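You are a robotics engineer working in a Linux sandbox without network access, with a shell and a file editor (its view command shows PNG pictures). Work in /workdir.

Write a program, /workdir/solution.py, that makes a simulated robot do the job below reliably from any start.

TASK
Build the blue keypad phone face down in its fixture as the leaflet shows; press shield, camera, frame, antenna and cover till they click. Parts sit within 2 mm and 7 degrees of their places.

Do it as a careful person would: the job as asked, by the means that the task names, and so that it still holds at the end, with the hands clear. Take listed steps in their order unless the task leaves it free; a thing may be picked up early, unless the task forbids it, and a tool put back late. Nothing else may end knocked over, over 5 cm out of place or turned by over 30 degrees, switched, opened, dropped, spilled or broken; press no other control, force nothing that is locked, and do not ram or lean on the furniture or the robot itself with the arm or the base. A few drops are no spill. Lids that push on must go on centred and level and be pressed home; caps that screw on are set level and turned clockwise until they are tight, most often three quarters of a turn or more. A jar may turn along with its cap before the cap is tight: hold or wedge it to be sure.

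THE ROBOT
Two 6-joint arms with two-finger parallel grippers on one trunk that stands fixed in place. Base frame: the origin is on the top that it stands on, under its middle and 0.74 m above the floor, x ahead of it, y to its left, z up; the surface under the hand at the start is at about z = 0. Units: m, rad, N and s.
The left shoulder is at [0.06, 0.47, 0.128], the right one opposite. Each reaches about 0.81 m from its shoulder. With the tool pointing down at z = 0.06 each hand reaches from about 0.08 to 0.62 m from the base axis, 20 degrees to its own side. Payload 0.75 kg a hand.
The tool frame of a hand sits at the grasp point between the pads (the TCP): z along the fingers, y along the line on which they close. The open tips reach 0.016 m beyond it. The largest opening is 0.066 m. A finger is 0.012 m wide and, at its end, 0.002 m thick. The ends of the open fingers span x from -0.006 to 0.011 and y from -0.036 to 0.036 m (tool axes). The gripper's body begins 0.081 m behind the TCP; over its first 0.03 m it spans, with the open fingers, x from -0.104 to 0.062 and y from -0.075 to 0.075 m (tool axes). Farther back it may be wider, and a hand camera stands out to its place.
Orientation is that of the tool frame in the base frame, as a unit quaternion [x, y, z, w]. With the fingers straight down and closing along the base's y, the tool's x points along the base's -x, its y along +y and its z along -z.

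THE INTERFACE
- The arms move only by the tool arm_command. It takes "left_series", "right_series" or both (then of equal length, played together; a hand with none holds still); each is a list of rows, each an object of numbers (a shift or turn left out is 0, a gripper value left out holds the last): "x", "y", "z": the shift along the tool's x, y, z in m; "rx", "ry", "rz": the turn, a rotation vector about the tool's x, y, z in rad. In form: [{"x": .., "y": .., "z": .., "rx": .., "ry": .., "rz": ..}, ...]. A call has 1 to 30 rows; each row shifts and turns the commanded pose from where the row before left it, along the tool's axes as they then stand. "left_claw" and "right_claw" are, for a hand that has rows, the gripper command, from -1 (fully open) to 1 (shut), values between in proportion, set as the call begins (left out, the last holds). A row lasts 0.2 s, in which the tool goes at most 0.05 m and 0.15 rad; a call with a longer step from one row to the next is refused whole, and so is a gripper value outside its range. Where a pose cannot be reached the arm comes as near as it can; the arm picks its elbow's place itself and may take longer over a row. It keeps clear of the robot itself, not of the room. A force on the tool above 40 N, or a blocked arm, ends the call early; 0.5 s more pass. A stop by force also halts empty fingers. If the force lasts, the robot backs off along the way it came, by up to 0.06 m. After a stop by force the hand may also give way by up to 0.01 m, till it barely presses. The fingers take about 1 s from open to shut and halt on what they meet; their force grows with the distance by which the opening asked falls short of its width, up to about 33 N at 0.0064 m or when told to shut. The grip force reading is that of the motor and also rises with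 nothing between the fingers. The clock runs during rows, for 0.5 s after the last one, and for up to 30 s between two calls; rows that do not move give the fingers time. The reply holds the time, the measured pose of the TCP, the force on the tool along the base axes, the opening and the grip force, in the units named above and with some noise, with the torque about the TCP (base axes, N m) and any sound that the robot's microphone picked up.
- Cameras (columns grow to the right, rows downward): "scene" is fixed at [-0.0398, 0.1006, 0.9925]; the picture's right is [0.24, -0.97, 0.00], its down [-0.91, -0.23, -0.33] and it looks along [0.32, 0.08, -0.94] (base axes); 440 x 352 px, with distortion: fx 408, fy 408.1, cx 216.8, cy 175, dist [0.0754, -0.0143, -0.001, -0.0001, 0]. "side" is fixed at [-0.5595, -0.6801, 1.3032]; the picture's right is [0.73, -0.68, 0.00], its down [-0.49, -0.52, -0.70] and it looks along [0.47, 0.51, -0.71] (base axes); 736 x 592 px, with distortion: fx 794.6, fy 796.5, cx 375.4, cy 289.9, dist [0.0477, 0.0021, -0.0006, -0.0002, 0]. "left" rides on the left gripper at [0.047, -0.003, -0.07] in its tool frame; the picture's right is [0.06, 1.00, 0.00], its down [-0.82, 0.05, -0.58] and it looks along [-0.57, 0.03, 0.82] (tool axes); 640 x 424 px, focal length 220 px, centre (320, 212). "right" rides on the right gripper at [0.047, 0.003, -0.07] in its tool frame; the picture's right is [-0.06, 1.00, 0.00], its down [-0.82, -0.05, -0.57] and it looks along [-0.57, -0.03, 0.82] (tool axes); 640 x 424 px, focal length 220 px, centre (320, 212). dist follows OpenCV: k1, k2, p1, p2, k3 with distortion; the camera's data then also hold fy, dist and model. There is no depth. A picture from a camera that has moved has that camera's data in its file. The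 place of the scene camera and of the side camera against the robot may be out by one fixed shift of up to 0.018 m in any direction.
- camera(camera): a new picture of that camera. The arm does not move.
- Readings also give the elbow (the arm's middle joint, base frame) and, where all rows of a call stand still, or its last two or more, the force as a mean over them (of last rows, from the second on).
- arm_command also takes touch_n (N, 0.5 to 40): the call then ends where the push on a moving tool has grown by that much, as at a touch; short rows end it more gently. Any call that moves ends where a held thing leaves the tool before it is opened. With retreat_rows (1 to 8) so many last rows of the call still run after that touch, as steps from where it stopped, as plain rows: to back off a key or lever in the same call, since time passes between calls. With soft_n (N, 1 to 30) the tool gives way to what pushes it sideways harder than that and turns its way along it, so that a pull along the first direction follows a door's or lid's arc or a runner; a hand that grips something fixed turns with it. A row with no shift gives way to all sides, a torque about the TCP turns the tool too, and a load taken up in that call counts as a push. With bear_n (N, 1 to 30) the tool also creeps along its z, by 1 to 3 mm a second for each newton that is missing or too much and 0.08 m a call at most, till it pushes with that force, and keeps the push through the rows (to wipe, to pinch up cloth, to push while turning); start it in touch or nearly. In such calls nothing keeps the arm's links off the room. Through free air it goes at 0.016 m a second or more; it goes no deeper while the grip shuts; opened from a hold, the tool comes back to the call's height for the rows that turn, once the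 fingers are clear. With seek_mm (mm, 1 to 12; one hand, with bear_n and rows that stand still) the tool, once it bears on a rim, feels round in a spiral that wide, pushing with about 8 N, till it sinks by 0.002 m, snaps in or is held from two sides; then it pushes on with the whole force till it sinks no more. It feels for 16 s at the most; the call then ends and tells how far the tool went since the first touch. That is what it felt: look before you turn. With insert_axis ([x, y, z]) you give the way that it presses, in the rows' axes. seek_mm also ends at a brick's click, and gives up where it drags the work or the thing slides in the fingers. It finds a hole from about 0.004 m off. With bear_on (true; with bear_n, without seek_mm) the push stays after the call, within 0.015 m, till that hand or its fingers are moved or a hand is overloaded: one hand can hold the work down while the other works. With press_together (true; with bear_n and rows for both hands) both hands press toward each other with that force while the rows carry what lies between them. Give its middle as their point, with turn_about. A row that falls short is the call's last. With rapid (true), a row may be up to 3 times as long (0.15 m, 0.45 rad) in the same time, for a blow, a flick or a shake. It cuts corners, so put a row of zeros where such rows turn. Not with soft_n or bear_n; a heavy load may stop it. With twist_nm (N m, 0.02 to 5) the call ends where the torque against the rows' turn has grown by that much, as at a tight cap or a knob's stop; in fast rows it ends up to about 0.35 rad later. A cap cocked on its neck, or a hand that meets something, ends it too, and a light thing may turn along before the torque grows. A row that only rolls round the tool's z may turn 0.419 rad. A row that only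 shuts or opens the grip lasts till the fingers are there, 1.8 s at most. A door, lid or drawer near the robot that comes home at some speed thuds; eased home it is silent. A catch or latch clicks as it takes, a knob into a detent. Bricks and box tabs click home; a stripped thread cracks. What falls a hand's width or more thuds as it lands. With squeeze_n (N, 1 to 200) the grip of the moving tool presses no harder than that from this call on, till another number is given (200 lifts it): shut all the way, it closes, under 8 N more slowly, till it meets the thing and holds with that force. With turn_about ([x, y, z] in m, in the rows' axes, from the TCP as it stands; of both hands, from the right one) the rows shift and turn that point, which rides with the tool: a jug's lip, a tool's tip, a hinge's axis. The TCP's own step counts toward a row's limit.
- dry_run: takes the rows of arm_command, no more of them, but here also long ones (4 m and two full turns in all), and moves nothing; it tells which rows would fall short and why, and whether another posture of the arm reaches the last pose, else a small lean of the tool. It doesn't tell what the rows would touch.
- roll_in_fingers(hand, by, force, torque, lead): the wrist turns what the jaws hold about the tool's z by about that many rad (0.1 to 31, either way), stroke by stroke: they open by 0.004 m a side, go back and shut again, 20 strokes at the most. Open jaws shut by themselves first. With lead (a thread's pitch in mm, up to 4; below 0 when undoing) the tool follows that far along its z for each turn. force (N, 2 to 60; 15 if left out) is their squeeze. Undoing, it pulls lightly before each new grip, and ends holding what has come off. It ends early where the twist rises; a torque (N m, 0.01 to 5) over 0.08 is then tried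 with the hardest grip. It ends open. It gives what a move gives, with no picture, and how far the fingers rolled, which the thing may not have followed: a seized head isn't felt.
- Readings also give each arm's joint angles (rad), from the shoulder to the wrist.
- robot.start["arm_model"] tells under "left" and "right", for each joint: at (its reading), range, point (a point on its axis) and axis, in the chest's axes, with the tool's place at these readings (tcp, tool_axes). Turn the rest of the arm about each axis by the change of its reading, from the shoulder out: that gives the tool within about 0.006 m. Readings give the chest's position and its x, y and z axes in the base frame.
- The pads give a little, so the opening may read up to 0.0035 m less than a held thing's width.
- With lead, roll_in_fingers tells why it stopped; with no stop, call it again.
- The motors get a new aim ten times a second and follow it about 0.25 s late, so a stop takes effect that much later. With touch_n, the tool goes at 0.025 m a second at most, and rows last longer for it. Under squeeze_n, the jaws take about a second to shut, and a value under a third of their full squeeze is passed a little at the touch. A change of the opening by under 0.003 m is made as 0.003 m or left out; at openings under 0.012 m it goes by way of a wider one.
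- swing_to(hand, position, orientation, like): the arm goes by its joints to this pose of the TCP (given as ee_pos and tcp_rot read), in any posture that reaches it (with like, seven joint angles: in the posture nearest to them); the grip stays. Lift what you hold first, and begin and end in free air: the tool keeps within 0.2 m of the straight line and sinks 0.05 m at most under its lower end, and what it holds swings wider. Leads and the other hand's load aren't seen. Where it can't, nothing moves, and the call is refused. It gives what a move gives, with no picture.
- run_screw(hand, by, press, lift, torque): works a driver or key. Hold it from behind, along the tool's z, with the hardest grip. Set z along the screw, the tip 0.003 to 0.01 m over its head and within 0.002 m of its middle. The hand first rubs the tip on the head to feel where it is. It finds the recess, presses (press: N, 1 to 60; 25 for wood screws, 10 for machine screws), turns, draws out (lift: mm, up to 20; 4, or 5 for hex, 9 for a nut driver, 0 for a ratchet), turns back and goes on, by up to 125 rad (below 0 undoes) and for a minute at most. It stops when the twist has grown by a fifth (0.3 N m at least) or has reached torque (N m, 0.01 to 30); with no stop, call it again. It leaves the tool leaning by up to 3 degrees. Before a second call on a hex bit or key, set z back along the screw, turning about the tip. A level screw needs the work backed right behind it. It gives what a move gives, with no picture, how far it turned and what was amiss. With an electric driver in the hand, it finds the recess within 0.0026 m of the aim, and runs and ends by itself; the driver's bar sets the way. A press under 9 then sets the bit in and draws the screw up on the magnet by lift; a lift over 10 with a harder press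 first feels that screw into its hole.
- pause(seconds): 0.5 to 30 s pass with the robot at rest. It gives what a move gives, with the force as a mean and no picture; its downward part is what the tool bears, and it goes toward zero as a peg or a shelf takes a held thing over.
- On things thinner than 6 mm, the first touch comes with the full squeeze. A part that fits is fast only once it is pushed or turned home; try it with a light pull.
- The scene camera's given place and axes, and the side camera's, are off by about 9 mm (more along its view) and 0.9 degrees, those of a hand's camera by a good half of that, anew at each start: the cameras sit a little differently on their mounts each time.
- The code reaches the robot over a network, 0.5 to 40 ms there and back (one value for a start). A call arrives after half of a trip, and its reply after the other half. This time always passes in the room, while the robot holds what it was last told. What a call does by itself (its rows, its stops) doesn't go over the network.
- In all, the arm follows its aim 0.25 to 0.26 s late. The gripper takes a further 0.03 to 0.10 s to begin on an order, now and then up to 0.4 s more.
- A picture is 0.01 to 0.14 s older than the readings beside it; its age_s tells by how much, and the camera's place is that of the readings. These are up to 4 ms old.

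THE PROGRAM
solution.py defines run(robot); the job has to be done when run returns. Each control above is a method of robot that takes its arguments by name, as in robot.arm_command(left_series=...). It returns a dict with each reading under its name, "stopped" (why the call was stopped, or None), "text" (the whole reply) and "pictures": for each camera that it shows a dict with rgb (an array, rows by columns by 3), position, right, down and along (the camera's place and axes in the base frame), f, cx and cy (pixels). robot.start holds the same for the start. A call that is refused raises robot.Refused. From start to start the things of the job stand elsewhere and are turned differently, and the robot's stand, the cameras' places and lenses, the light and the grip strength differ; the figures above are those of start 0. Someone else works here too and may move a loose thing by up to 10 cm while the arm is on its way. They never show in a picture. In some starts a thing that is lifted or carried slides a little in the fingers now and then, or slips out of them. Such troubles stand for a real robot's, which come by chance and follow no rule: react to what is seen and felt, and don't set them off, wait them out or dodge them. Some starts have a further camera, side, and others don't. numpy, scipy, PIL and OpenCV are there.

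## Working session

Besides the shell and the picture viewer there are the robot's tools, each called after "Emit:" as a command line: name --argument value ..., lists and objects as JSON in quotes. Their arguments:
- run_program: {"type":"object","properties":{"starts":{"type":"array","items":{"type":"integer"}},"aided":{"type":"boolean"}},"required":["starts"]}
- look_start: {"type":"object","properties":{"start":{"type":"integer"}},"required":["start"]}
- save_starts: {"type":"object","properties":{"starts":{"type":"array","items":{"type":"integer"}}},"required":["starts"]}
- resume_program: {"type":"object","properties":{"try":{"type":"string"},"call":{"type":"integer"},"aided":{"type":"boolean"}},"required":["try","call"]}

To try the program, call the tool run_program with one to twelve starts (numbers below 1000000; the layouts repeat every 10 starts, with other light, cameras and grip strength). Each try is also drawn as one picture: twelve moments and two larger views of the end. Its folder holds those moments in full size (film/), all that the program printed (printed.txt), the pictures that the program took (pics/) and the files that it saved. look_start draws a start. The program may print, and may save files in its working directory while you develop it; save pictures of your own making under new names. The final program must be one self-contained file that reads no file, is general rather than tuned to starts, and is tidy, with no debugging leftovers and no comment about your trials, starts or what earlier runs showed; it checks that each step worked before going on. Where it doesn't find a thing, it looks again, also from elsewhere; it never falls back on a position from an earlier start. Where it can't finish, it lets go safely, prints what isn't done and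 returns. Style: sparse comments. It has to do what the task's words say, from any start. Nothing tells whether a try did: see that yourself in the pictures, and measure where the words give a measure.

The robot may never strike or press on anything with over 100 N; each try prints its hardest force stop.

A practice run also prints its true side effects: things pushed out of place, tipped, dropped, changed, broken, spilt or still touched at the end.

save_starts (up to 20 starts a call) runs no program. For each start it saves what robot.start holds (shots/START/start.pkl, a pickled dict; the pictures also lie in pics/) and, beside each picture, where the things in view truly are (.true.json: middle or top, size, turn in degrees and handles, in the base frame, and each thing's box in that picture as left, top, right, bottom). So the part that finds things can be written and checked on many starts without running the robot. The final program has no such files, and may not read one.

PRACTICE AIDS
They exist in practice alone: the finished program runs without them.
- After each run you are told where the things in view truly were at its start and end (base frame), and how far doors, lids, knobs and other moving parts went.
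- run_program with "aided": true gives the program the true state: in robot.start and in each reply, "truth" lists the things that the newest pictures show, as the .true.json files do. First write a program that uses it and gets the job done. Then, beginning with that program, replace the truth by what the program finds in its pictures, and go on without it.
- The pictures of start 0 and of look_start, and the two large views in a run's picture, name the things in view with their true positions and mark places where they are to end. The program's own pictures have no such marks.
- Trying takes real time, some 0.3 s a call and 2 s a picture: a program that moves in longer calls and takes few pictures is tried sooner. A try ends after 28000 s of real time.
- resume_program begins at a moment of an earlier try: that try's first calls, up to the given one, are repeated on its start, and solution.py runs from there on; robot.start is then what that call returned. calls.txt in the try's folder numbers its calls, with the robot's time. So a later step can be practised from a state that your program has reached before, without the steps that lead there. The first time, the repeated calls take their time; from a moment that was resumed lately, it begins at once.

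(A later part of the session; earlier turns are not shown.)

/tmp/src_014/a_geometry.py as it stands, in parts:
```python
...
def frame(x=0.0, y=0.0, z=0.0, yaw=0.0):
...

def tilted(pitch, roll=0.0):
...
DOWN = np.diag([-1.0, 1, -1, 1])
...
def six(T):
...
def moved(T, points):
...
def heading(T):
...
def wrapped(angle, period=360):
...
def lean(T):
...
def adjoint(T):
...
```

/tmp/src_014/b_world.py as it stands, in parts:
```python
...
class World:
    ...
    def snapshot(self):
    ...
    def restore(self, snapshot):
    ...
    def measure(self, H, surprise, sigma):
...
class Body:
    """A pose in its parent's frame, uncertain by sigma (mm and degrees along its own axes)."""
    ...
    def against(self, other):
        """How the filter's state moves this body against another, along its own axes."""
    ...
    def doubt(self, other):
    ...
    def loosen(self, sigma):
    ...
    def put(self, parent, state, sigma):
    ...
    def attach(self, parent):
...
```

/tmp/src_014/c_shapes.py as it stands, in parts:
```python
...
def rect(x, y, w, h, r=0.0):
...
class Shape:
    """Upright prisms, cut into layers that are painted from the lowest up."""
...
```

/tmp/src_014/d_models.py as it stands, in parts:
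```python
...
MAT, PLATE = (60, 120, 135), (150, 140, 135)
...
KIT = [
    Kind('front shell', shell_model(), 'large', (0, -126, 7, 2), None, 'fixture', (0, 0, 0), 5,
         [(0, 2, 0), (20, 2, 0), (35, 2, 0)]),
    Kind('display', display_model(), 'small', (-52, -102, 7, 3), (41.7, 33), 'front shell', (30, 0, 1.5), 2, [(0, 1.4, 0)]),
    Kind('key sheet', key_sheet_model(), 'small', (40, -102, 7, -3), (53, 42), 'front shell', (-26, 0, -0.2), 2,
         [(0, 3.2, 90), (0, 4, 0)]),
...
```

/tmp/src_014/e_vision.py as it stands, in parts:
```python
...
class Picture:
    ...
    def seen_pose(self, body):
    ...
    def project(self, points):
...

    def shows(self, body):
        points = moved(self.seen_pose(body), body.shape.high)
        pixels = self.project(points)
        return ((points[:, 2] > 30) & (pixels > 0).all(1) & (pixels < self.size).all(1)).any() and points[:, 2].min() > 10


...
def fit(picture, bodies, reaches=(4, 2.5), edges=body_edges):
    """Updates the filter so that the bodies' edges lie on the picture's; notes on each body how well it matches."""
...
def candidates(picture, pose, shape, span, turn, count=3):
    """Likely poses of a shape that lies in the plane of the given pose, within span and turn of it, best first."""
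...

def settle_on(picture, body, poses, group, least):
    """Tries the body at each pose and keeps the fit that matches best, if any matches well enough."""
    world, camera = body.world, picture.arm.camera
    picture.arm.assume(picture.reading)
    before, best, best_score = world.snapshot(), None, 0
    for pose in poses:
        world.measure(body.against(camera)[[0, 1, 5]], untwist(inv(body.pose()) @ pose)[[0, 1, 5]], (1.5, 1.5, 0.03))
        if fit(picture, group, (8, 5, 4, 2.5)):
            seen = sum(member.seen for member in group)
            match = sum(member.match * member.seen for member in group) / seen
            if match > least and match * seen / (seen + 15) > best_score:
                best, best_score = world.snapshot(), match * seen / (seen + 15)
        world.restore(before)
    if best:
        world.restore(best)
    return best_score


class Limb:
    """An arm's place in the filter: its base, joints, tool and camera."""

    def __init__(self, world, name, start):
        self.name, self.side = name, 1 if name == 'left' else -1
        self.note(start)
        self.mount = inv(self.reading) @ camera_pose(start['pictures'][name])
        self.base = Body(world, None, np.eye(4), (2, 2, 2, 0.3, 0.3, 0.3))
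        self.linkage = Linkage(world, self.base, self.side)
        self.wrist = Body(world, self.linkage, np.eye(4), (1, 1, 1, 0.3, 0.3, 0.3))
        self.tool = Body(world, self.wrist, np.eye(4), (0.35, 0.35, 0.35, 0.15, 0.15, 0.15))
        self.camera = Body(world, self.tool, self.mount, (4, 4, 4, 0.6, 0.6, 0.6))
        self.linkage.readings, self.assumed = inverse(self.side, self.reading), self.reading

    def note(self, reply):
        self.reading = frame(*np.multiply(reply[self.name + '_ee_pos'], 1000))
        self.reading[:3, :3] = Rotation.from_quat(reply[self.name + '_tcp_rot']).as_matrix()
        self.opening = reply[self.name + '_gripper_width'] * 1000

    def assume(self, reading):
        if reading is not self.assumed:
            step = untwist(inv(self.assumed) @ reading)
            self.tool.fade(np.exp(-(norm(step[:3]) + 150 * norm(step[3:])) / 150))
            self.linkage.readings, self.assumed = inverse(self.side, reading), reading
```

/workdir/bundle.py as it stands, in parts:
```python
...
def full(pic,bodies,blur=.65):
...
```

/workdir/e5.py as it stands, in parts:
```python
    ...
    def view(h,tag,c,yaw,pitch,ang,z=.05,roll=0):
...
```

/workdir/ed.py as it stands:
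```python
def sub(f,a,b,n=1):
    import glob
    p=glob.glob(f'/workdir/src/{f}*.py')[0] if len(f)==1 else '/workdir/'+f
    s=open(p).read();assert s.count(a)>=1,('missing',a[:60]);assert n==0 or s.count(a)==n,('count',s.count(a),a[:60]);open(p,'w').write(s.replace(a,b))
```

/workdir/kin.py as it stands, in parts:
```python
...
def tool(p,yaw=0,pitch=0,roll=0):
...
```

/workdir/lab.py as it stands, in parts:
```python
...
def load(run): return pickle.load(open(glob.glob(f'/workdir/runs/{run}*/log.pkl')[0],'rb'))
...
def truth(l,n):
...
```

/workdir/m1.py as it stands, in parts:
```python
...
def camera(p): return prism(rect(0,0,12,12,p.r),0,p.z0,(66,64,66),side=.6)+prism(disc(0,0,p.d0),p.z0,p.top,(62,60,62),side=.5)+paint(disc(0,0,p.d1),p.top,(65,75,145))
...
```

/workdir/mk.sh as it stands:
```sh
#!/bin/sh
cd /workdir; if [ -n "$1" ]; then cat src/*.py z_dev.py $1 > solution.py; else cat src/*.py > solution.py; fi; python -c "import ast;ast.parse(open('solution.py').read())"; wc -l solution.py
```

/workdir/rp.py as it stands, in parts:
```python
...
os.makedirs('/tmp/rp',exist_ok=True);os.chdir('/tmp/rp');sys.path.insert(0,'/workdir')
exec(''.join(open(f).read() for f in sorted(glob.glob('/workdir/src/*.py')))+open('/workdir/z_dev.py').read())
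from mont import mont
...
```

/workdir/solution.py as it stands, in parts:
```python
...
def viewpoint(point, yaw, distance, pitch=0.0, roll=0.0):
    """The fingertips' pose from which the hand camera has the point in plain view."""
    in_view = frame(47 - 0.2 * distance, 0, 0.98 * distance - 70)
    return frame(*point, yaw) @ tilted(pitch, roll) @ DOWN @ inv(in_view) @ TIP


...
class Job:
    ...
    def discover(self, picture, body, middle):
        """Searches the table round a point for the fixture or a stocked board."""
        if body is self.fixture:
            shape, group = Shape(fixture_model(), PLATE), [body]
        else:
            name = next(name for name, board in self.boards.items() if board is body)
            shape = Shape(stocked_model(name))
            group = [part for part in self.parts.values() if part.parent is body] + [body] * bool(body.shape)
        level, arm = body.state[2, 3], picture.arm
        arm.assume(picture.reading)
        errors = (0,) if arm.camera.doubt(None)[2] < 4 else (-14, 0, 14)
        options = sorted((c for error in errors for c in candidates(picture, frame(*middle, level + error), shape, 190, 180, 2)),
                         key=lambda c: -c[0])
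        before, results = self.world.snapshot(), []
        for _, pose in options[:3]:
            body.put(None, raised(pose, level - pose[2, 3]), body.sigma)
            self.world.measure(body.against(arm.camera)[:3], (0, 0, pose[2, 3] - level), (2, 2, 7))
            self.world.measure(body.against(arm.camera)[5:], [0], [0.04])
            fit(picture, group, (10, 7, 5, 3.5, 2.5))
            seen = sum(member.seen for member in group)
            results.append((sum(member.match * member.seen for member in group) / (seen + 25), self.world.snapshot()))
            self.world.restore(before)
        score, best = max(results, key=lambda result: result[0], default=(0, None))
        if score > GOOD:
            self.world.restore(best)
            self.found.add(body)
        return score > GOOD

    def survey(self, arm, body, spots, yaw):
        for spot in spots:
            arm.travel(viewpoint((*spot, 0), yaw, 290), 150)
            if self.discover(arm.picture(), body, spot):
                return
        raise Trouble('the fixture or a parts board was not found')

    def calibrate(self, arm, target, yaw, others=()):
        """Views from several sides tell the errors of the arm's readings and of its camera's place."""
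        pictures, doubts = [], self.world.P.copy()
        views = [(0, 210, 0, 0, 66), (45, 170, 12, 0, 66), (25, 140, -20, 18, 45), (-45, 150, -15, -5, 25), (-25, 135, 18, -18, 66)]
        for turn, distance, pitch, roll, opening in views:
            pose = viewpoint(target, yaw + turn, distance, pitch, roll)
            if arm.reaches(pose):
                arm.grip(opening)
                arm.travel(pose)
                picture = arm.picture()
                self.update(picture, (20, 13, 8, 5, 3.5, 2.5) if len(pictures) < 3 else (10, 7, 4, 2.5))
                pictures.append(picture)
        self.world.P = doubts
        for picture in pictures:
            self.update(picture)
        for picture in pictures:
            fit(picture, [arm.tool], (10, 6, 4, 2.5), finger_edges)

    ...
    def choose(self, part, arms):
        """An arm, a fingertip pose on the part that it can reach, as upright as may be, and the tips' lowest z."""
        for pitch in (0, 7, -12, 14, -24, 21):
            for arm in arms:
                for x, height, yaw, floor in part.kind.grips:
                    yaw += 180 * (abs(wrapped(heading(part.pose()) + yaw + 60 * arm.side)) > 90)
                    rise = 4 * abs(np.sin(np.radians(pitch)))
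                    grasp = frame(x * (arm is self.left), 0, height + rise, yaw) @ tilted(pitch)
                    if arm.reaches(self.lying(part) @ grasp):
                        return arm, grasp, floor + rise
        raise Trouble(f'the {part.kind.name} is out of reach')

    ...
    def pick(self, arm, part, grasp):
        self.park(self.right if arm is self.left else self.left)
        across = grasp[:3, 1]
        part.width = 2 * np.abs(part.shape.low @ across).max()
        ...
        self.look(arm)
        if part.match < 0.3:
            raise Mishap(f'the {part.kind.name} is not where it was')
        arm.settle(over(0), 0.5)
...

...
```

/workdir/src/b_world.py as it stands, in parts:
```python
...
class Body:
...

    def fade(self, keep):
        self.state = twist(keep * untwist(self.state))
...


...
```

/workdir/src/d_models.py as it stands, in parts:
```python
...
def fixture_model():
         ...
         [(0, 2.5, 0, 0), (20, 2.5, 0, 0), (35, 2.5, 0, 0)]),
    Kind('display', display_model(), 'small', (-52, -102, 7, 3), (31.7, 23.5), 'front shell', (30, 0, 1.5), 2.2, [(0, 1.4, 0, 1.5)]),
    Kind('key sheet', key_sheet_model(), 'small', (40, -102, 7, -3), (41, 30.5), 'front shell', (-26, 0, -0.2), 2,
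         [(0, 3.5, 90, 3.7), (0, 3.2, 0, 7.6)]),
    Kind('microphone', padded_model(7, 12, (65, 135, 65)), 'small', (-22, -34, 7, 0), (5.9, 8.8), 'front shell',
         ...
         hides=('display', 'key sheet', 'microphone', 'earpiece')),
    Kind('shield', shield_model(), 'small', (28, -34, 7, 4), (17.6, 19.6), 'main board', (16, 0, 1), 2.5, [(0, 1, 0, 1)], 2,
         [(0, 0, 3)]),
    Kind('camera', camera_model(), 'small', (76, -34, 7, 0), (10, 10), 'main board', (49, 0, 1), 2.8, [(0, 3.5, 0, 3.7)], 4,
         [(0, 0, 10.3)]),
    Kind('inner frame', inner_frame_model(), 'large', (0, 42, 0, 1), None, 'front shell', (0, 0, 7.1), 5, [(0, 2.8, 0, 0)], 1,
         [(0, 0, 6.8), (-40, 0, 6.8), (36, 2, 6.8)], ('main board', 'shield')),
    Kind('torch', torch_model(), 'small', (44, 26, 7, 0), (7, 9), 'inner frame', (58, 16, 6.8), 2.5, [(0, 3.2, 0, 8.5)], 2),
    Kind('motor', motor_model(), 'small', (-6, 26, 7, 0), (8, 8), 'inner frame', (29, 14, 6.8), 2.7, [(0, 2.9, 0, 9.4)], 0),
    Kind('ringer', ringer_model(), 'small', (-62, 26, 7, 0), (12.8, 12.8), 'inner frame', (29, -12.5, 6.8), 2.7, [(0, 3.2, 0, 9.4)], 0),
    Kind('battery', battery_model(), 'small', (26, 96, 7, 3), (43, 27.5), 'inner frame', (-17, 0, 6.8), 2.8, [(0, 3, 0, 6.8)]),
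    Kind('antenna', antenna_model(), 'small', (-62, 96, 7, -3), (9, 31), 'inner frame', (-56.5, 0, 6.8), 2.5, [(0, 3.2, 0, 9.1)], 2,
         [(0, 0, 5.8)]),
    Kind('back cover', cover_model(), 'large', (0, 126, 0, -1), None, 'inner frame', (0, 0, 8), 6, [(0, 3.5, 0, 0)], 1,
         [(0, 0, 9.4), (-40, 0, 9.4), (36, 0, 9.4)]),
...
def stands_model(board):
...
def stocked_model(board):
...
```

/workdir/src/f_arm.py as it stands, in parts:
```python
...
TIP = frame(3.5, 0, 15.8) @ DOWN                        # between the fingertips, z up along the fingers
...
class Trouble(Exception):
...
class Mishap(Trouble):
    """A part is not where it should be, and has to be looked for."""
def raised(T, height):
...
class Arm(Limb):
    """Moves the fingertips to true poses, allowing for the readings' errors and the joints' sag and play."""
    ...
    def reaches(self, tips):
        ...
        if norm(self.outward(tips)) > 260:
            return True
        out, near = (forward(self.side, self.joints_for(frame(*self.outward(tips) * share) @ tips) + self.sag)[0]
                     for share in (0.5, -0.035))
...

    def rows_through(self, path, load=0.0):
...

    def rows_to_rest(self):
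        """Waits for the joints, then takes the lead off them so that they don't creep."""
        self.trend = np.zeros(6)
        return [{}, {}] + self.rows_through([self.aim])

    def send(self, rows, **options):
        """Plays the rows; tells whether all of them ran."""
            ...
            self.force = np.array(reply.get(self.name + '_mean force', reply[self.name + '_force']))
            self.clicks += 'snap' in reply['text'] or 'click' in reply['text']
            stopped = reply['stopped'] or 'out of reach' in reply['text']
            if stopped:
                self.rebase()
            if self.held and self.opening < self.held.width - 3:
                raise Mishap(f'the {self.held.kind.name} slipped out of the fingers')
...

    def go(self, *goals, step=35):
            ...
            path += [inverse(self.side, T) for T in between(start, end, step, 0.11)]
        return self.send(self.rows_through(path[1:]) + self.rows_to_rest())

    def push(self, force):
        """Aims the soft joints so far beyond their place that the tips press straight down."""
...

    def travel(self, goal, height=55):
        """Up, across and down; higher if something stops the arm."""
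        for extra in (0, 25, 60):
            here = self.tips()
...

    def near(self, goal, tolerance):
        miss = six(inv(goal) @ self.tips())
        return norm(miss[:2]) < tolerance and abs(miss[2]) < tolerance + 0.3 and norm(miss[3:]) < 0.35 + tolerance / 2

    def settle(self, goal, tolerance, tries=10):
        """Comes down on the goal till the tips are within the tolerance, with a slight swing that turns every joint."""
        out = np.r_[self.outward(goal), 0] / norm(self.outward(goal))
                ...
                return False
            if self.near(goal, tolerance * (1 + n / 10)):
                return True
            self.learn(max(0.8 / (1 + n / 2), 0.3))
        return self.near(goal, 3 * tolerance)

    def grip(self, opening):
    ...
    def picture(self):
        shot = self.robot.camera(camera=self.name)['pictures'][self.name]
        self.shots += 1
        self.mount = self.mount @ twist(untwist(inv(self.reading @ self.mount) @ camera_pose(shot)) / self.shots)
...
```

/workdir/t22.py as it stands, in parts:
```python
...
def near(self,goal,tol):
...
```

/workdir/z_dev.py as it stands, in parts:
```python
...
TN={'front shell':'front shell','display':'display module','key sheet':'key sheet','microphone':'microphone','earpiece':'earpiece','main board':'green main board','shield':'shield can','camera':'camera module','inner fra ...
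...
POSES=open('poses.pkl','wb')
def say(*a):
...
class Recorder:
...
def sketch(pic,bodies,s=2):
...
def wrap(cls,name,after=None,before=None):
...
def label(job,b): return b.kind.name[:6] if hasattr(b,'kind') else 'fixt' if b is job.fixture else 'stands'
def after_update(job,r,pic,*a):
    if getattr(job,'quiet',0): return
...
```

View /workdir/v/a.png

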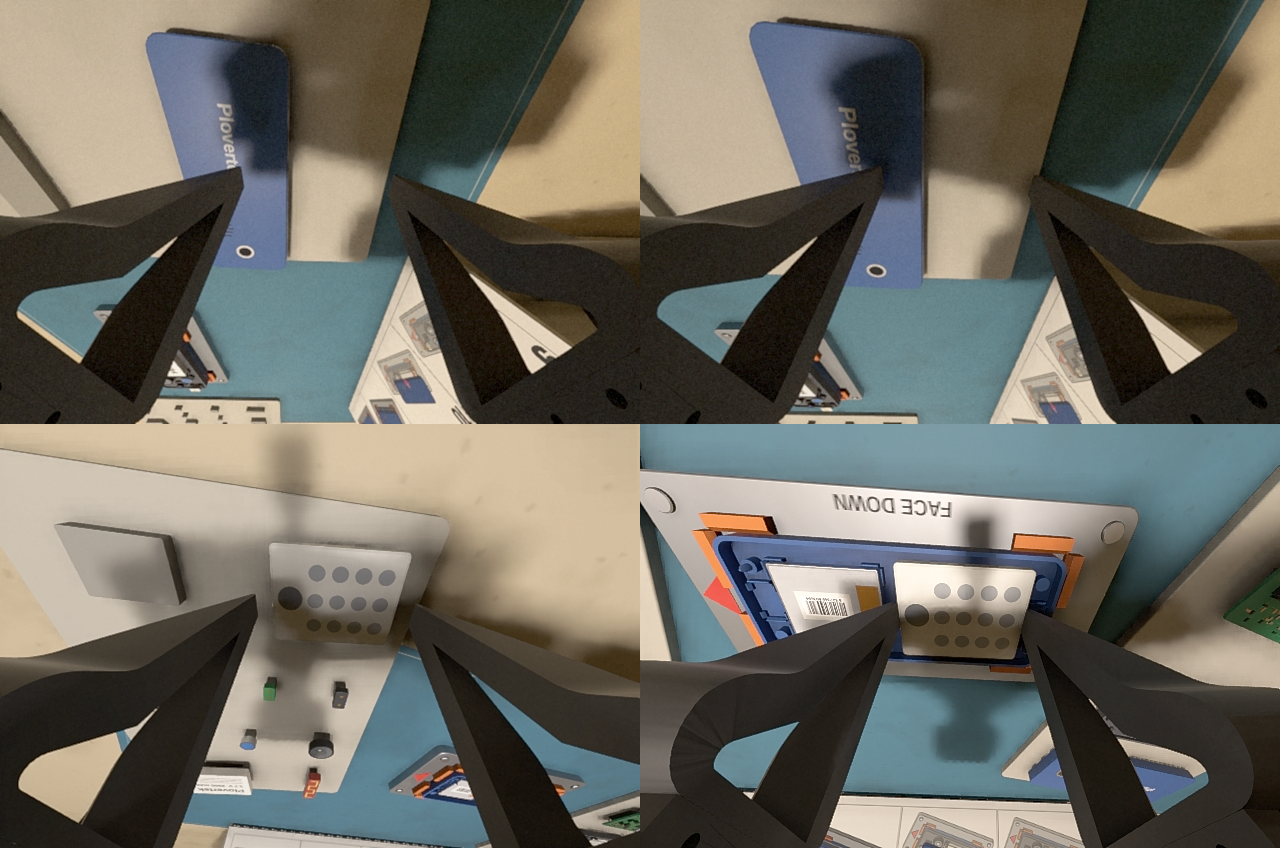

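```bash
cd /workdir; python - <<'EOF'
import json,glob
for s in (0,2,5):
    names=set()
    for f in glob.glob(f'shots/{s}/**/*.true.json',recursive=True):
        d=json.load(open(f));d=d if isinstance(d,list) else d.get('things',d)
        for t in d:
            if not any(w in t['name'] for w in('shell','module','key','micro','ear','main','shield','frame','torch','motor','ringer','battery','antenna','cover')): names.add((t['name'],tuple(t['centre']),tuple(t.get('size',()))))
    print(s,names)
EOF
cat > /tmp/e.py <<'EOF'
import sys;sys.path.insert(0,'/workdir')
from ed import sub
sub('f','''    def rows_to_rest(self):
        """Waits for the joints, then takes the lead off them so that they don't creep."""
        self.trend = np.zeros(6)
        return [{}, {}] + self.rows_through([self.aim])

''','')
sub('f',"self.rows_to_rest()","[{}]",2)
sub('f',"if self.held and self.opening < self.held.width - 3:","if self.held and (self.opening < self.held.width - 3 or 'left the tool' in reply['text']):")
sub('f',"            self.clicks += 'snap' in reply['text'] or 'click' in reply['text']\n","            self.listen(reply)\n")
sub('f',"    def send(self","    def listen(self, reply):\n        self.clicks += 'snap' in reply['text'] or 'click' in reply['text']\n\n    def send(self")
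sub('f',"        shot = self.robot.camera(camera=self.name)['pictures'][self.name]\n","        reply = self.robot.camera(camera=self.name)\n        self.listen(reply)\n        shot = reply['pictures'][self.name]\n")
sub('f','''    def travel(self, goal, height=55):
        """Up, across and down; higher if something stops the arm."""
''','''    def travel(self, goal, height=55):
        """Up, across and down; higher if something stops the arm."""
''')
sub('f','''    def near(self, goal, tolerance):
        miss = six(inv(goal) @ self.tips())
        return norm(miss[:2]) < tolerance and abs(miss[2]) < tolerance + 0.3 and norm(miss[3:]) < 0.35 + tolerance / 2

    def settle(self, goal, tolerance, tries=10):''','''    def miss(self, goal, sideways, upward):
        """How far the tips are from the goal, as a share of the tolerances."""
        off = six(inv(goal) @ self.tips())
        return max(norm(off[:2]) / sideways, abs(off[2]) / upward, norm(off[3:]) / (0.4 + sideways / 2))

    def settle(self, goal, sideways, upward, tries=10):''')
sub('f',"if self.near(goal, tolerance * (1 + n / 10)):","if self.miss(goal, sideways, upward) < 1 + n / 10:")
sub('f',"        return self.near(goal, 3 * tolerance)\n","        return True\n")
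sub('f','"""Comes down on the goal till the tips are within the tolerance, with a slight swing that turns every joint."""','"""Comes down till the tips are on the goal, with a slight swing that turns every joint; False if they are blocked."""')
sub('b',"    def fade(self",'''    def turn(self, yaw):
        F = np.eye(len(self.world.P))
        F[self.slot, self.slot] = adjoint(frame(yaw=-yaw))
        self.state, self.world.P = self.state @ frame(yaw=yaw), F @ self.world.P @ F.T

    def fade(self''')
s=open('/workdir/src/e_vision.py').read()
a=s.index("def settle_on(");b=s.index("class Limb:");open('/workdir/src/e_vision.py','w').write(s[:a]+s[b:])
sub('e',"    def shows(self, body):",'''    def redness(self, body, point):
        self.arm.assume(self.reading)
        u, v = self.project(moved(self.seen_pose(body), point))
        red, green, blue = cv2.getRectSubPix(self.rgb, (3, 3), (u, v)).mean((0, 1)) + 10
        return red / (green + blue)

    def shows(self, body):''')
sub('d',"2.2, [(0, 1.4, 0, 1.5)]","2.2, [(0, 1.2, 0, 1.8)]")
sub('d',"(0, 3.5, 90, 3.7), (0, 3.2, 0, 7.6)","(0, 2.6, 90, 3.7), (0, 3.2, 0, 7.6)")
sub('d',"(16, 0, 1), 2.5, [(0, 1, 0, 1)]","(16, 0, 1.1), 2.5, [(0, 0.9, 0, 1)]")
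sub('d',"(49, 0, 1), 2.8, [(0, 3.5, 0, 3.7)]","(49, 0, 1.1), 2.8, [(0, 3, 0, 3.7)]")
sub('d',"(0, 0, 7.1), 5,","(0, 0, 6.3), 5,")
sub('d',"(0, 3.2, 0, 8.5)","(0, 2.5, 0, 8.5)")
sub('d',"(0, 2.9, 0, 9.4)","(0, 2.4, 0, 9.4)")
sub('d',"(0, 3.2, 0, 9.4)","(0, 2.6, 0, 9.4)")
sub('d',"(0, 3, 0, 6.8)","(0, 2.2, 0, 6.8)")
sub('d',"(0, 3.2, 0, 9.1)","(0, 2.5, 0, 9.1)")
sub('d',"(0, 0, 8), 6, [(0, 3.5, 0, 0)]","(0, 0, 7.2), 6, [(0, 3, 0, 0)]")
EOF
python /tmp/e.py
cat > src/g_task.py <<'EOF'

# ---------------------------------------------------------------- the job

PARK = {'left': frame(330, 340, 150, -45), 'right': frame(260, -390, 140, 60)}
GOOD = 0.42                                             # share of edges that match when a thing is there
NARROW, WIDE = (5, 3.5, 2.5), (12, 8, 5, 3.5, 2.5)      # how far edges are sought in each round of a fit, pixels
PROUD = 0.8                                             # how high a part stands before it has clicked


def viewpoint(point, yaw, distance, pitch=0.0, roll=0.0):
    """The fingertips' pose from which the hand camera has the point in plain view."""
    in_view = frame(47 - 0.2 * distance, 0, 0.98 * distance - 70)
    return frame(*point, yaw) @ tilted(pitch, roll) @ DOWN @ inv(in_view) @ TIP


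class Part(Body):
    def __init__(self, world, kind, board):
        super().__init__(world, board, frame(*kind.stored), (0.3, 0.3, 0.1, 0.1, 0.1, 0.5), Shape(kind.model))
        self.kind, self.width, self.placed = kind, 0.0, False

    def loosen_by(self, *sigma):
        self.loosen(np.multiply(sigma, (1, 1, 1, 1, 1, self.kind.turns > 0)))

    def lying(self):
        pose = self.pose()
        return pose if lean(pose) > 4 else frame(*pose[:3, 3], heading(pose))

    def distance(self, pose):
        """How far the part's corners lie from where they would with that pose."""
        corners = np.c_[rect(0, 0, *2 * self.shape.half), np.full(4, self.shape.top / 2)]
        return norm(moved(self.pose(), corners) - moved(pose, corners), axis=1).max()


class Job:
    def __init__(self, robot):
        self.world = world = World()
        self.left, self.right = Arm(robot, world, 'left'), Arm(robot, world, 'right')
        lying = (50, 50, 1.5, 0.15, 0.15, 30)
        self.fixture = Body(world, None, frame(z=7.5), lying, Shape(fixture_model(), MAT))
        self.boards = {'large': Body(world, None, frame(z=6), lying),
                       'small': Body(world, None, frame(z=6), lying, Shape(stands_model('small')))}
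        self.parts = {kind.name: Part(world, kind, self.boards[kind.board]) for kind in KIT}
        self.found, self.covered = {self.left.tool, self.right.tool}, set()

    def seat_of(self, part):
        """The holder, and the pose in it at which the part comes to rest when let go."""
        return self.parts.get(part.kind.holder, self.fixture), raised(frame(*part.kind.seat), PROUD * bool(part.kind.press))

    def take_turn(self, arm):
        other = self.right if arm is self.left else self.left
        if norm(other.tips()[:2, 3] - PARK[other.name][:2, 3]) > 30:
            other.travel(PARK[other.name])

    # ------------------------------------------------------------ looking

    def located(self, body):
        return body in self.found or body.parent is not None and self.located(body.parent)

    def in_view(self, picture):
        bodies = [self.fixture, self.boards['small'], *self.parts.values()]
        return [body for body in bodies if body not in self.covered and self.located(body)
                and picture.shows(body) and norm(picture.seen_pose(body)[:3, 3]) < 240 + 4 * body.shape.radius]

    def update(self, picture, reaches=NARROW):
        picture.arm.assume(picture.reading)
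        bodies = self.in_view(picture)
        for part in self.parts.values():
            part.match, part.seen = 0.0, 0
        if bodies:
            fit(picture, bodies, reaches)

    def agree(self, pictures, part, reaches=NARROW):
        """Fits the pictures; notes on the part how well it matches in all of them."""
        matched = seen = 0
        for picture in pictures:
            self.update(picture, reaches)
            matched, seen = matched + part.match * part.seen, seen + part.seen
        part.match, part.seen = matched / (seen + 2), seen
        return part.match

    def follow(self, pictures, part, slip):
        """Fits the pictures with the part where it should be, or shifted by about slip if that matches clearly better."""
        match = self.agree(pictures, part)
        still = self.world.snapshot()
        part.loosen_by(*slip)
        self.agree(pictures, part, WIDE[:-1])
        if self.agree(pictures, part, WIDE[-1:]) < match + 0.04 + 0.3 / np.sqrt(part.seen + 1):
            self.world.restore(still)
            part.match = match

    def views(self, point, distance, angles, turn=0):
        """Pictures of a point, one for each pitch and roll from which a hand can look at it."""
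        point = np.array([np.clip(point[0], 150, 455), *point[1:]])
        arms, pictures = (self.left, self.right) if point[1] > -30 else (self.right, self.left), []
        for pitch, roll in angles:
            options = ((arm, viewpoint(point, turn - 70 * arm.side, distance, pitch + more, roll))
                       for more in (0, 18) for arm in arms)
            arm, pose = next((option for option in options if option[0].reaches(option[1])), (None, None))
            if arm:
                self.take_turn(arm)
                if arm.opening < 60:
                    arm.grip(66)
                arm.travel(pose)
                pictures.append(arm.picture())
        return pictures

    def side_views(self, part):
        return self.views(moved(part.pose(), (0, 0, part.shape.top)), 115 + 0.7 * part.shape.radius, [(0, -18), (0, 18)])

    def discover(self, picture, body, middle):
        """Searches the table round a point for the fixture or a stocked board."""
        if body is self.fixture:
            shape, group = Shape(fixture_model(), PLATE), [body]
        else:
            name = next(name for name, board in self.boards.items() if board is body)
            shape = Shape(stocked_model(name))
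            group = [part for part in self.parts.values() if part.parent is body] + [body] * bool(body.shape)
        level, arm = body.state[2, 3], picture.arm
        arm.assume(picture.reading)
        errors = (0,) if arm.camera.doubt(None)[2] < 4 else (-14, 0, 14)
        options = sorted((c for error in errors for c in candidates(picture, frame(*middle, level + error), shape, 190, 180, 2)),
                         key=lambda c: -c[0])
        before, results = self.world.snapshot(), []
        for _, pose in options[:3]:
            body.put(None, raised(pose, level - pose[2, 3]), body.sigma)
            self.world.measure(body.against(arm.camera)[:3], (0, 0, pose[2, 3] - level), (2, 2, 7))
            self.world.measure(body.against(arm.camera)[5:], [0], [0.04])
            fit(picture, group, (10, 7, 5, 3.5, 2.5))
            seen = sum(member.seen for member in group)
            results.append((sum(member.match * member.seen for member in group) / (seen + 25), self.world.snapshot()))
            self.world.restore(before)
        score, best = max(results, key=lambda result: result[0], default=(0, None))
        if score > GOOD:
            self.world.restore(best)
            self.found.add(body)
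        return score > GOOD

    def survey(self, arm, body, spots, yaw):
        for spot in spots:
            arm.travel(viewpoint((*spot, 0), yaw, 290), 150)
            if self.discover(arm.picture(), body, spot):
                return
        raise Trouble('the fixture or a parts board was not found')

    def calibrate(self, arm, target, yaw):
        """Views from several sides tell the errors of the arm's readings and of its camera's place."""
        pictures, doubts = [], self.world.P.copy()
        views = [(0, 210, 0, 0, 66), (45, 170, 12, 0, 66), (25, 140, -20, 18, 45), (-45, 150, -15, -5, 25), (-25, 135, 18, -18, 66)]
        for turn, distance, pitch, roll, opening in views:
            pose = viewpoint(target, yaw + turn, distance, pitch, roll)
            if arm.reaches(pose):
                arm.grip(opening)
                arm.travel(pose)
                picture = arm.picture()
                self.update(picture, (20, 13, 8, 5, 3.5, 2.5) if len(pictures) < 3 else (10, 7, 4, 2.5))
                pictures.append(picture)
        self.world.P = doubts
        for picture in pictures:
            self.update(picture)
        for picture in pictures:
            fit(picture, [arm.tool], (10, 6, 4, 2.5), finger_edges)
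        return pictures

    def begin(self):
        left, right, fixture, small = self.left, self.right, self.fixture, self.boards['small']
        right.travel(PARK['right'], 200)
        self.survey(left, fixture, [(310, 170), (310, 60), (310, 290), (430, 170), (220, 170)], -90)
        pictures = self.calibrate(left, fixture.pose()[:3, 3], -90)
        if sum(picture.redness(fixture, (81, 0, 0)) - picture.redness(fixture, (-81, 0, 0)) for picture in pictures) < 0:
            fixture.turn(180)
        self.survey(left, self.boards['large'], [(350, 390), (350, 290), (350, 490)], -90)
        self.take_turn(right)
        self.survey(right, small, [(280, -70), (280, -170), (200, 0), (380, -70)], 90)
        self.calibrate(right, small.pose()[:3, 3] - (20, 20, 0), 75)

    # ------------------------------------------------------------ finding a part that was moved or has fallen

    def suppose(self, part, pose, picture):
        self.covered.discard(part)
        part.put(None, pose, np.zeros(6))
        part.loosen_by(4, 4, 6, 6, 6, 7)
        self.agree([picture], part, (8, 5, 4, 2.5))
        return part.match * part.seen / (part.seen + 6)

    def sightings(self, part, picture, middle):
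        """Places in the picture where the part may lie, each with its score."""
        self.update(picture)
        holder, seat = self.seat_of(part)
        seat = holder.pose() @ seat
        levels = [7] + [seat[2, 3] + 3] * bool(norm(seat[:2, 3] - middle) < 170 and seat[2, 3] > 11)
        turn = 180 / part.kind.turns if part.kind.turns else 0
        alike = [other.pose()[:2, 3] for other in self.parts.values()
                 if other not in self.covered and 0.6 < other.shape.radius / part.shape.radius < 1.7 and other.shape.radius < 40]
        before, results = self.world.snapshot(), []
        for level in levels:
            for _, pose in candidates(picture, frame(*middle, level, heading(seat)), part.shape, 140, turn, 5):
                score = self.suppose(part, pose, picture)
                if all(norm(place - part.pose()[:2, 3]) > 7 for place in alike):
                    results.append((score, pose, picture))
                self.world.restore(before)
                self.covered.add(part)
        return results

    def confirm(self, part, pose, picture):
        self.suppose(part, pose, picture)
        pictures = self.side_views(part)
        self.agree(pictures, part, WIDE)
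        if self.agree(pictures + [picture], part) < GOOD:
            self.covered.add(part)
            return False
        tilt = np.cross(inv(part.pose())[:3, 2], (0, 0, 1))[:2]
        if lean(part.pose()) < 1 + 40 / part.shape.radius:
            self.world.measure(part.against(None)[3:5], -tilt, [0.003, 0.003])
        return True

    def seek(self, part):
        """Looks round the part's last known place, then farther off and from other sides."""
        last, distance = part.pose()[:2, 3], 125 + 1.5 * part.shape.radius
        part.attach(None)
        self.found.add(part)
        self.covered.add(part)
        for turn in (0, 65, -50):
            ahead = frame(yaw=turn + (-70 if last[1] > -30 else 70))[:2, 0]
            seen = []
            for step, pitch in ((0, 0), (-0.6, 0), (0.6, 22)):
                middle = last + step * distance * ahead
                for picture in self.views((*middle, 7), distance, [(pitch, 0)], turn):
                    seen += self.sightings(part, picture, (last + middle) / 2)
                seen.sort(key=lambda sighting: -sighting[0])
                if seen and seen[0][0] > 0.6:
                    break
            if any(self.confirm(part, pose, picture) for score, pose, picture in seen[:3] if score > 0.33):
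                return
        raise Trouble(f'the {part.kind.name} was not found lying right way up')

    # ------------------------------------------------------------ handling

    def choose(self, part):
        """An arm, a fingertip pose on the part that it can reach, as upright as may be, and the tips' lowest z."""
        arms = (self.left,) if self.parts['display'].parent is self.boards['small'] else (self.left, self.right)
        for pitch in (0, 7, -12, 14, -24, 21):
            for arm in arms:
                for x, height, yaw, floor in part.kind.grips:
                    yaw += 180 * (abs(wrapped(heading(part.pose()) + yaw + 60 * arm.side)) > 90)
                    rise = 4 * abs(np.sin(np.radians(pitch)))
                    grasp = frame(x * (arm is self.left), 0, height + rise, yaw) @ tilted(pitch)
                    if arm.reaches(part.lying() @ grasp):
                        return arm, grasp, floor + rise
        raise Trouble(f'the {part.kind.name} is out of reach')

    def watch(self, arm):
        """Sees whether the held part has slid between the pads."""
        part = arm.held
        free = 1 - np.abs((inv(part.state) @ TIP)[:2, 1])
        slip = np.r_[0.2 + 2.3 * free, 2, 5 - 4.5 * free, 0.7]
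        part.loosen_by(*0.06 * slip)
        self.follow([arm.picture()], part, slip)

    def pick(self, arm, part, grasp, least):
        self.take_turn(arm)
        across = grasp[:3, 1]
        part.width = 2 * np.abs(part.shape.low @ across).max()
        over = lambda height: raised(part.lying() @ grasp, height)
        clear = part.shape.top - grasp[2, 3] + 3
        arm.grip(min(part.width + 10, 66))
        arm.travel(over(clear + 20))
        part.loosen_by(0.7, 0.7, 0.05, 0.1, 0.1, 1)
        if self.agree([arm.picture()], part, WIDE) > least:
            arm.settle(over(clear + 3), 1.6, 2)
            self.agree([arm.picture()], part)
        if part.match < least:
            raise Mishap(f'the {part.kind.name} is not where it was')
        if not arm.settle(over(0), 0.9, 0.6):
            arm.go(raised(arm.tips(), -0.3))
        arm.grip(0)
        if abs(arm.opening + 0.7 - part.width) > 2:
            arm.grip(min(max(arm.opening, part.width) + 4, 66))
            raise Mishap(f'the fingers did not close on the {part.kind.name}')
        arm.assume(arm.reading)
        part.loosen_by(*(0.3 + 1.7 * np.abs(across[:2])), 0.25, *(0.7 - 0.3 * np.abs(across[:2])), 5)
        part.attach(arm.tool)
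        tips, H = inv(part.state) @ TIP, part.against(arm.tool)
        self.world.measure(np.array([across @ H[:3], H[5]]), [across @ tips[:3, 3], np.radians(wrapped(heading(tips), 90))],
                           [0.25, 0.01])
        arm.held = part
        arm.go(raised(arm.tips(), 20), step=8)
        self.watch(arm)

    def place(self, arm, holder, seat, floor, tolerance):
        part = arm.held
        over = lambda height: raised(holder.pose() @ seat, height) @ inv(part.state) @ TIP
        lowest = lambda: max(floor - (seat @ inv(part.state) @ TIP)[2, 3], 0)
        hover = lambda: max(part.kind.guides, lowest()) + 1.3
        arm.travel(over(hover() + 10), 42)
        self.watch(arm)
        for _ in range(4):
            arm.settle(over(hover()), tolerance, 0.5 + tolerance)
            self.watch(arm)
            if arm.miss(over(hover()), tolerance, 0.5 + tolerance) < 1.4:
                break
        arm.go(over(lowest() - 0.6), step=1.5)
        arm.held = None
        arm.grip(part.width + 2.6)
        part.put(holder, seat, np.zeros(6))
        part.loosen_by(*(tolerance * np.array([0.6, 0.6, 0.3, 0.5, 0.5, 2])))
        arm.go(raised(arm.tips(), 22), step=6)

    def seated(self, part):
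        """Looks from two sides whether the part sits in its seat."""
        holder, seat = self.seat_of(part)
        pictures = self.side_views(part)
        part.put(holder, seat, np.zeros(6))
        part.loosen_by(0.3, 0.3, 0.2, 0.3, 0.3, 1)
        self.follow(pictures, part, (2, 2, 1.5, *np.full(3, 1 + 60 / part.shape.radius)))
        if part.match < GOOD:
            raise Mishap(f'the {part.kind.name} is not in its seat')
        return part.distance(holder.pose() @ seat) < 1.4

    def press(self, part, clicks):
        """Presses ever harder with the shut fingers till the part clicks."""
        arm = self.left
        for point in (part.kind.press * 2)[:3]:
            if arm.clicks > clicks:
                break
            over = lambda height: frame(*moved(part.pose(), point) + (0, 0, height), heading(part.pose()))
            arm.grip(0)
            arm.travel(over(14))
            self.update(arm.picture())
            arm.settle(over(2.5), 0.9, 1.2)
            arm.go(over(0), step=1.5)
            for force in (7, 13, 19, 25, 31, 37):
                if not arm.push(force) or arm.clicks > clicks or arm.tips()[2, 3] < over(-4)[2, 3]:
                    break
            arm.go(over(0), over(22), step=8)
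        if arm.clicks > clicks:
            part.state = raised(part.state, part.kind.seat[2] - part.state[2, 3])
            part.loosen_by(0.2, 0.2, 0.3, 0.1, 0.1, 0.2)
        return arm.clicks > clicks

    def install(self, part):
        holder, seat = self.seat_of(part)
        clicks, least = self.left.clicks, 0.45
        for _ in range(9):
            try:
                if part.distance(holder.pose() @ seat) < 6 and self.seated(part):
                    if not part.kind.press or self.press(part, clicks):
                        part.placed = True
                        self.covered |= {self.parts[name] for name in part.kind.hides}
                        return
                arm, grasp, floor = self.choose(part)
                self.pick(arm, part, grasp, least)
                if arm is self.left:
                    clicks = arm.clicks
                    self.place(arm, holder, seat, floor, 0.55)
                else:
                    self.place(arm, self.boards['small'], frame(*self.parts['display'].kind.stored), 7, 1.5)
            except Mishap as mishap:
                print(f'{mishap}: looking for it')
                self.left.held = self.right.held = None
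                self.seek(part)
                least = 0.27
        raise Trouble(f'the {part.kind.name} could not be seated')

    def withdraw(self):
        """Sets down what a hand still holds, and takes both hands clear."""
        for arm in (self.left, self.right):
            if arm.held:
                height, arm.held = arm.held.pose()[2, 3], None
                arm.send([dict(z=0.002)] * max(int(height / 2), 1), touch_n=6)
                arm.grip(66)
            arm.travel(PARK[arm.name])
            arm.grip(66)


def run(robot):
    job = Job(robot)
    try:
        job.begin()
        for part in job.parts.values():
            job.install(part)
    except (Trouble, robot.Refused) as trouble:
        print(f'Stopped: {trouble}.')
    try:
        job.withdraw()
    except (Trouble, robot.Refused) as trouble:
        print(f'The hands could not be taken clear: {trouble}.')
    missing = [name for name, part in job.parts.items() if not part.placed]
    print('Not fitted: ' + ', '.join(missing) + '.' if missing else 'The phone is built.')
EOF
```

```text
0 {('parts board', (0.211, -0.045, 0.007), (0.19, 0.276, 0.013))}
2 {('parts board', (0.27, -0.094, 0.007), (0.19, 0.276, 0.013))}
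5 {('parts board', (0.345, -0.034, 0.007), (0.19, 0.276, 0.013))}
```

```bash
cd /workdir; cat > /tmp/e.py <<'EOF'
import sys;sys.path.insert(0,'/workdir')
from ed import sub
sub('g','''                if arm.opening < 60:
                    arm.grip(66)
                arm.travel(pose)
''','''                arm.travel(pose)
                if arm.opening < 55:
                    arm.grip(66)
''')
sub('g',"        arms = (self.left,) if self.parts['display'].parent is self.boards['small'] else (self.left, self.right)\n",
"        far = part.kind.board == 'small' and norm((self.boards['small'].pose() @ STAGE - part.pose())[:2, 3]) > 25\n        arms = (self.left, self.right) if far else (self.left,)\n")
sub('g',"frame(*self.parts['display'].kind.stored), 7, 1.5","STAGE, 0, 1.5")
sub('g',"PROUD = 0.8 ","STAGE = frame(*KIT[1].stored)                           # the display's stand, where the right hand passes parts on\nPROUD = 0.8 ")
s=open('/workdir/z_dev.py').read()
a=s.index("def after_update")
s=s[:a]+'''def note(job,pic,final=True):
    R=job.left.robot;pic.arm.assume(pic.reading);bs=job.in_view(pic);os.makedirs('ov',exist_ok=True)
    cv2.imwrite('ov/%04d.jpg'%pic.n,sketch(pic,bs)[:,:,::-1],[cv2.IMWRITE_JPEG_QUALITY,85])
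    pickle.dump((pic.n,pic.arm.name,pic.arm.camera.pose(),pic.arm.tool.pose(),pic.opening,{**{n:p.pose() for n,p in job.parts.items()},'fixture':job.fixture.pose(),**{n:p.pose() for n,p in job.boards.items()}},[b.kind.name if hasattr(b,'kind') else 'fixture' if b is job.fixture else 'small' for b in bs]),POSES);POSES.flush()
    if not final: return
    say('  look',pic.n,pic.arm.name[0],' '.join('%s %.2f/%d'%(label(job,b),b.match,b.seen) for b in bs if b.seen>5))
    p=getattr(job,'now',None)
    if p is not None:
        t=R.truth.get(TN[p.kind.name]);P=p.pose()
        say('      tips->part',six(inv(pic.arm.tips())@P),'seat->part',six(inv(job.seat_of(p)[0].pose()@job.seat_of(p)[1])@P),'open %.1f'%pic.opening,'F',pic.arm.force,
            *(('true',np.r_[t['centre'][:2],t['foot_top_z'][0]]*1000-P[:3,3],t['yaw'],t['tilt']) if t else ()))
Job.quiet=0
def hush(name,after):
    old=getattr(Job,name)
    def new(job,*a,**k):
        job.quiet+=1
        try: r=old(job,*a,**k)
        finally: job.quiet-=1
        if not job.quiet: after(job,r,*a)
        return r
    setattr(Job,name,new)
def notes(job,r,pics,*a):
    for p in pics: note(job,p,p is pics[-1])
hush('update',lambda j,r,pic,*a:note(j,pic));hush('agree',notes);hush('follow',notes)
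def truth_of(job,p):
    t=job.left.robot.truth.get(TN[p.kind.name]);return (np.round(np.r_[t['centre'][:2],t['foot_top_z'][0]]*1000),t['yaw'],t['tilt']) if t else None
hush('sightings',lambda j,r,p,pic,*a:(note(j,pic,False),say('  sightings',pic.n,' '.join('%.2f(%.0f %.0f %.0f %.0f)'%(s,*T[:3,3],heading(T)) for s,T,_ in sorted(r,key=lambda x:-x[0])[:4]),'true',truth_of(j,p))))
hush('suppose',lambda *a:0)
wrap(Job,'confirm',lambda j,r,p,*a:say('# confirm',r,'%.2f'%p.match,np.round(p.pose()[:3,3],1),'%.0f lean %.0f'%(heading(p.pose()),lean(p.pose())),'true',*(truth_of(j,p) or ())))
wrap(Job,'seated',lambda j,r,p:r or say('# not seated'))
wrap(Mishap,'__init__',lambda m,r,*a:say('#',*a))
wrap(Arm,'picture',lambda a,r:setattr(r,'n',a.robot.n))
def after_settle(arm,r,goal,*a,**k): say('  settle',arm.robot.n,r,arm.robot.n-arm.n0,six(inv(goal)@arm.tips()),'F',arm.force,'sag',arm.sag*1000)
def after_go(arm,r,*goals,**k): say('  go',arm.robot.n,'t=%.0f'%arm.robot.t,r,goals[-1][:3,3],six(inv(goals[-1])@arm.tips()))
def after_cal(job,r,arm,*a,**k): say('calibrated',arm.name,arm.linkage.state*1000,six(inv(arm.mount)@arm.camera.state),six(arm.wrist.state),six(arm.base.state),'doubt',arm.camera.doubt(arm.tool),'fingers',arm.tool.match)
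def after_disc(job,r,pic,body,*a): say('discover',job.left.robot.n,r,six(body.pose()));note(job,pic)
def step(name):
    def f(job,*a,**k):
        if name=='install': job.now=a[0]
        say(name.upper(),job.left.robot.n,'t=%.0f'%job.left.robot.t,[x.name for x in a if isinstance(x,Arm)]+[job.now.kind.name])
    return f
wrap(Job,'calibrate',after_cal);wrap(Job,'discover',after_disc)
wrap(Arm,'push',lambda a,r,f:say('  push',a.robot.n,f,r,'F',a.force,'tips',a.tips()[:3,3]))
wrap(Arm,'settle',after_settle,lambda a,*x,**k:setattr(a,'n0',a.robot.n));wrap(Arm,'go',after_go)
def after_grip(a,r,o): say('  grip',a.robot.n,o,'->%.1f'%a.opening,a.robot.last[a.name+'_gripper_force'])
def before_grip(a,o):
    p=getattr(JOB[0],'now',None)
    if p is not None and o and p.parent is a.tool: say('  release',six(inv(JOB[0].seat_of(p)[0].pose()@JOB[0].seat_of(p)[1])@a.tips()@inv(inv(p.state)@TIP)),'F',a.force)
wrap(Arm,'grip',after_grip,before_grip)
JOB=[];wrap(Job,'__init__',lambda j,r,*a:JOB.insert(0,j))
for _n in('pick','place','seated','press','seek','nudge','install'):
    if hasattr(Job,_n): wrap(Job,_n,before=step(_n))
'''
open('/workdir/z_dev.py','w').write(s)
EOF
python /tmp/e.py; cat > x1.py <<'EOF'
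plain_run=run
def run(robot):
    plain_run(Recorder(robot));say('END',JOB[0].left.robot.n,'cpu %.0f'%time.process_time())
EOF
cat > sm.py <<'EOF'
import sys,re,glob
def vec(s): return [float(x) for x in s.split()]
def vs(l): return [vec(x) for x in re.findall(r'\[([^\]]*)\]',l)]
f=lambda v,n=3:' '.join('%.1f'%x for x in v[:n]).replace('-0.0','0').replace('0.0','0')
want=sys.argv[2] if len(sys.argv)>2 else ''
for d in sorted(glob.glob(f'/workdir/runs/{sys.argv[1]}*')):
    print('==',d.split('/')[-1],open(d+'/printed.txt').read().strip().splitlines()[-1:][0][:100] if open(d+'/printed.txt').read().strip() else '');steps=[];parts=[]
    for l in open(d+'/dev.txt'):
        w=l.split()
        if w and w[0].isupper() and w[0].isalpha(): steps.append([l,[]])
        elif steps: steps[-1][1].append(l)
    for head,ls in steps:
        w=head.split();names=re.findall(r"'([^']*)'",head)
        if w[0]=='END': print(head.strip());continue
        part=names[-1]
        if w[0]=='INSTALL': parts.append([part[:6]+' '+w[1]]);continue
        looks=[]
        for a,b in zip(ls,ls[1:]):
            if a.startswith('  look') and 'tips->part' in b:
                m=re.search(re.escape(part[:6].strip())+r' +([\d.]+)/',a);looks.append((m.group(1) if m else '  -',vs(b)))
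        tries='+'.join(l.split()[3]+('' if 'True' in l else '!') for l in ls if l.startswith('  settle'))
        o='%s%s %s m%s'%(w[0][:4],'r' if names[0]=='right' else '',tries,','.join(m[2:] for m,_ in looks))
        if looks and w[0]=='PICK': o+=' g['+f(looks[-1][1][0][:3:2])+']'
        if looks and w[0]=='PLACE':
            g0,g1=prev,looks[-1][1][0]
            if max(abs(a-b) for a,b in zip(g0[:3],g1[:3]))>.7 or max(abs(a-b) for a,b in zip(g0[3:5],g1[3:5]))>2: o+=' SLID['+f(g1,5)+']'
            for l in ls:
                if l.startswith('  release') and names[0]=='left': o+=' r['+f(vs(l)[0])+'] F%.0f'%vs(l)[1][2]
        if looks and w[0]=='SEATED': o+=' ['+f(looks[-1][1][1],6)+']'+(' T['+f(looks[-1][1][3])+']' if len(looks[-1][1])>3 else '')
        if w[0]=='PRESS': o+=' '+' '.join(b.split()[2]+'N' for a,b in zip(ls,ls[1:]) if 'snap' in a)
        if w[0]=='SEEK': o='SEEK@'+w[1]+' '+' '.join(l.split()[2] for l in ls if l.startswith('  sight') and len(l.split())>3)
        if looks: prev=looks[-1][1][0]
        o+=''.join(' !!'+l[4:60].strip() for l in ls if l.startswith('  ! ') and not re.search('snap|stops so far[^,]*, the hardest at \d+ N.\]|every row|fall short|left the tool',l))
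        o+=''.join(' ##'+re.sub(' +',' ',l[2:130].strip()) for l in ls if l.startswith('# '))
        parts[-1].append(o)
    for p in parts:
        s=' | '.join(p)
        if re.search(want,s): print(s)
EOF
./mk.sh x1.py; (for i in $(seq 1 20); do sleep 30; top -bn1 | sed -n '3,4p;8,11p' | cut -c1-90; done > /tmp/top.txt 2>&1 &)
```

```text
1360 solution.py
```

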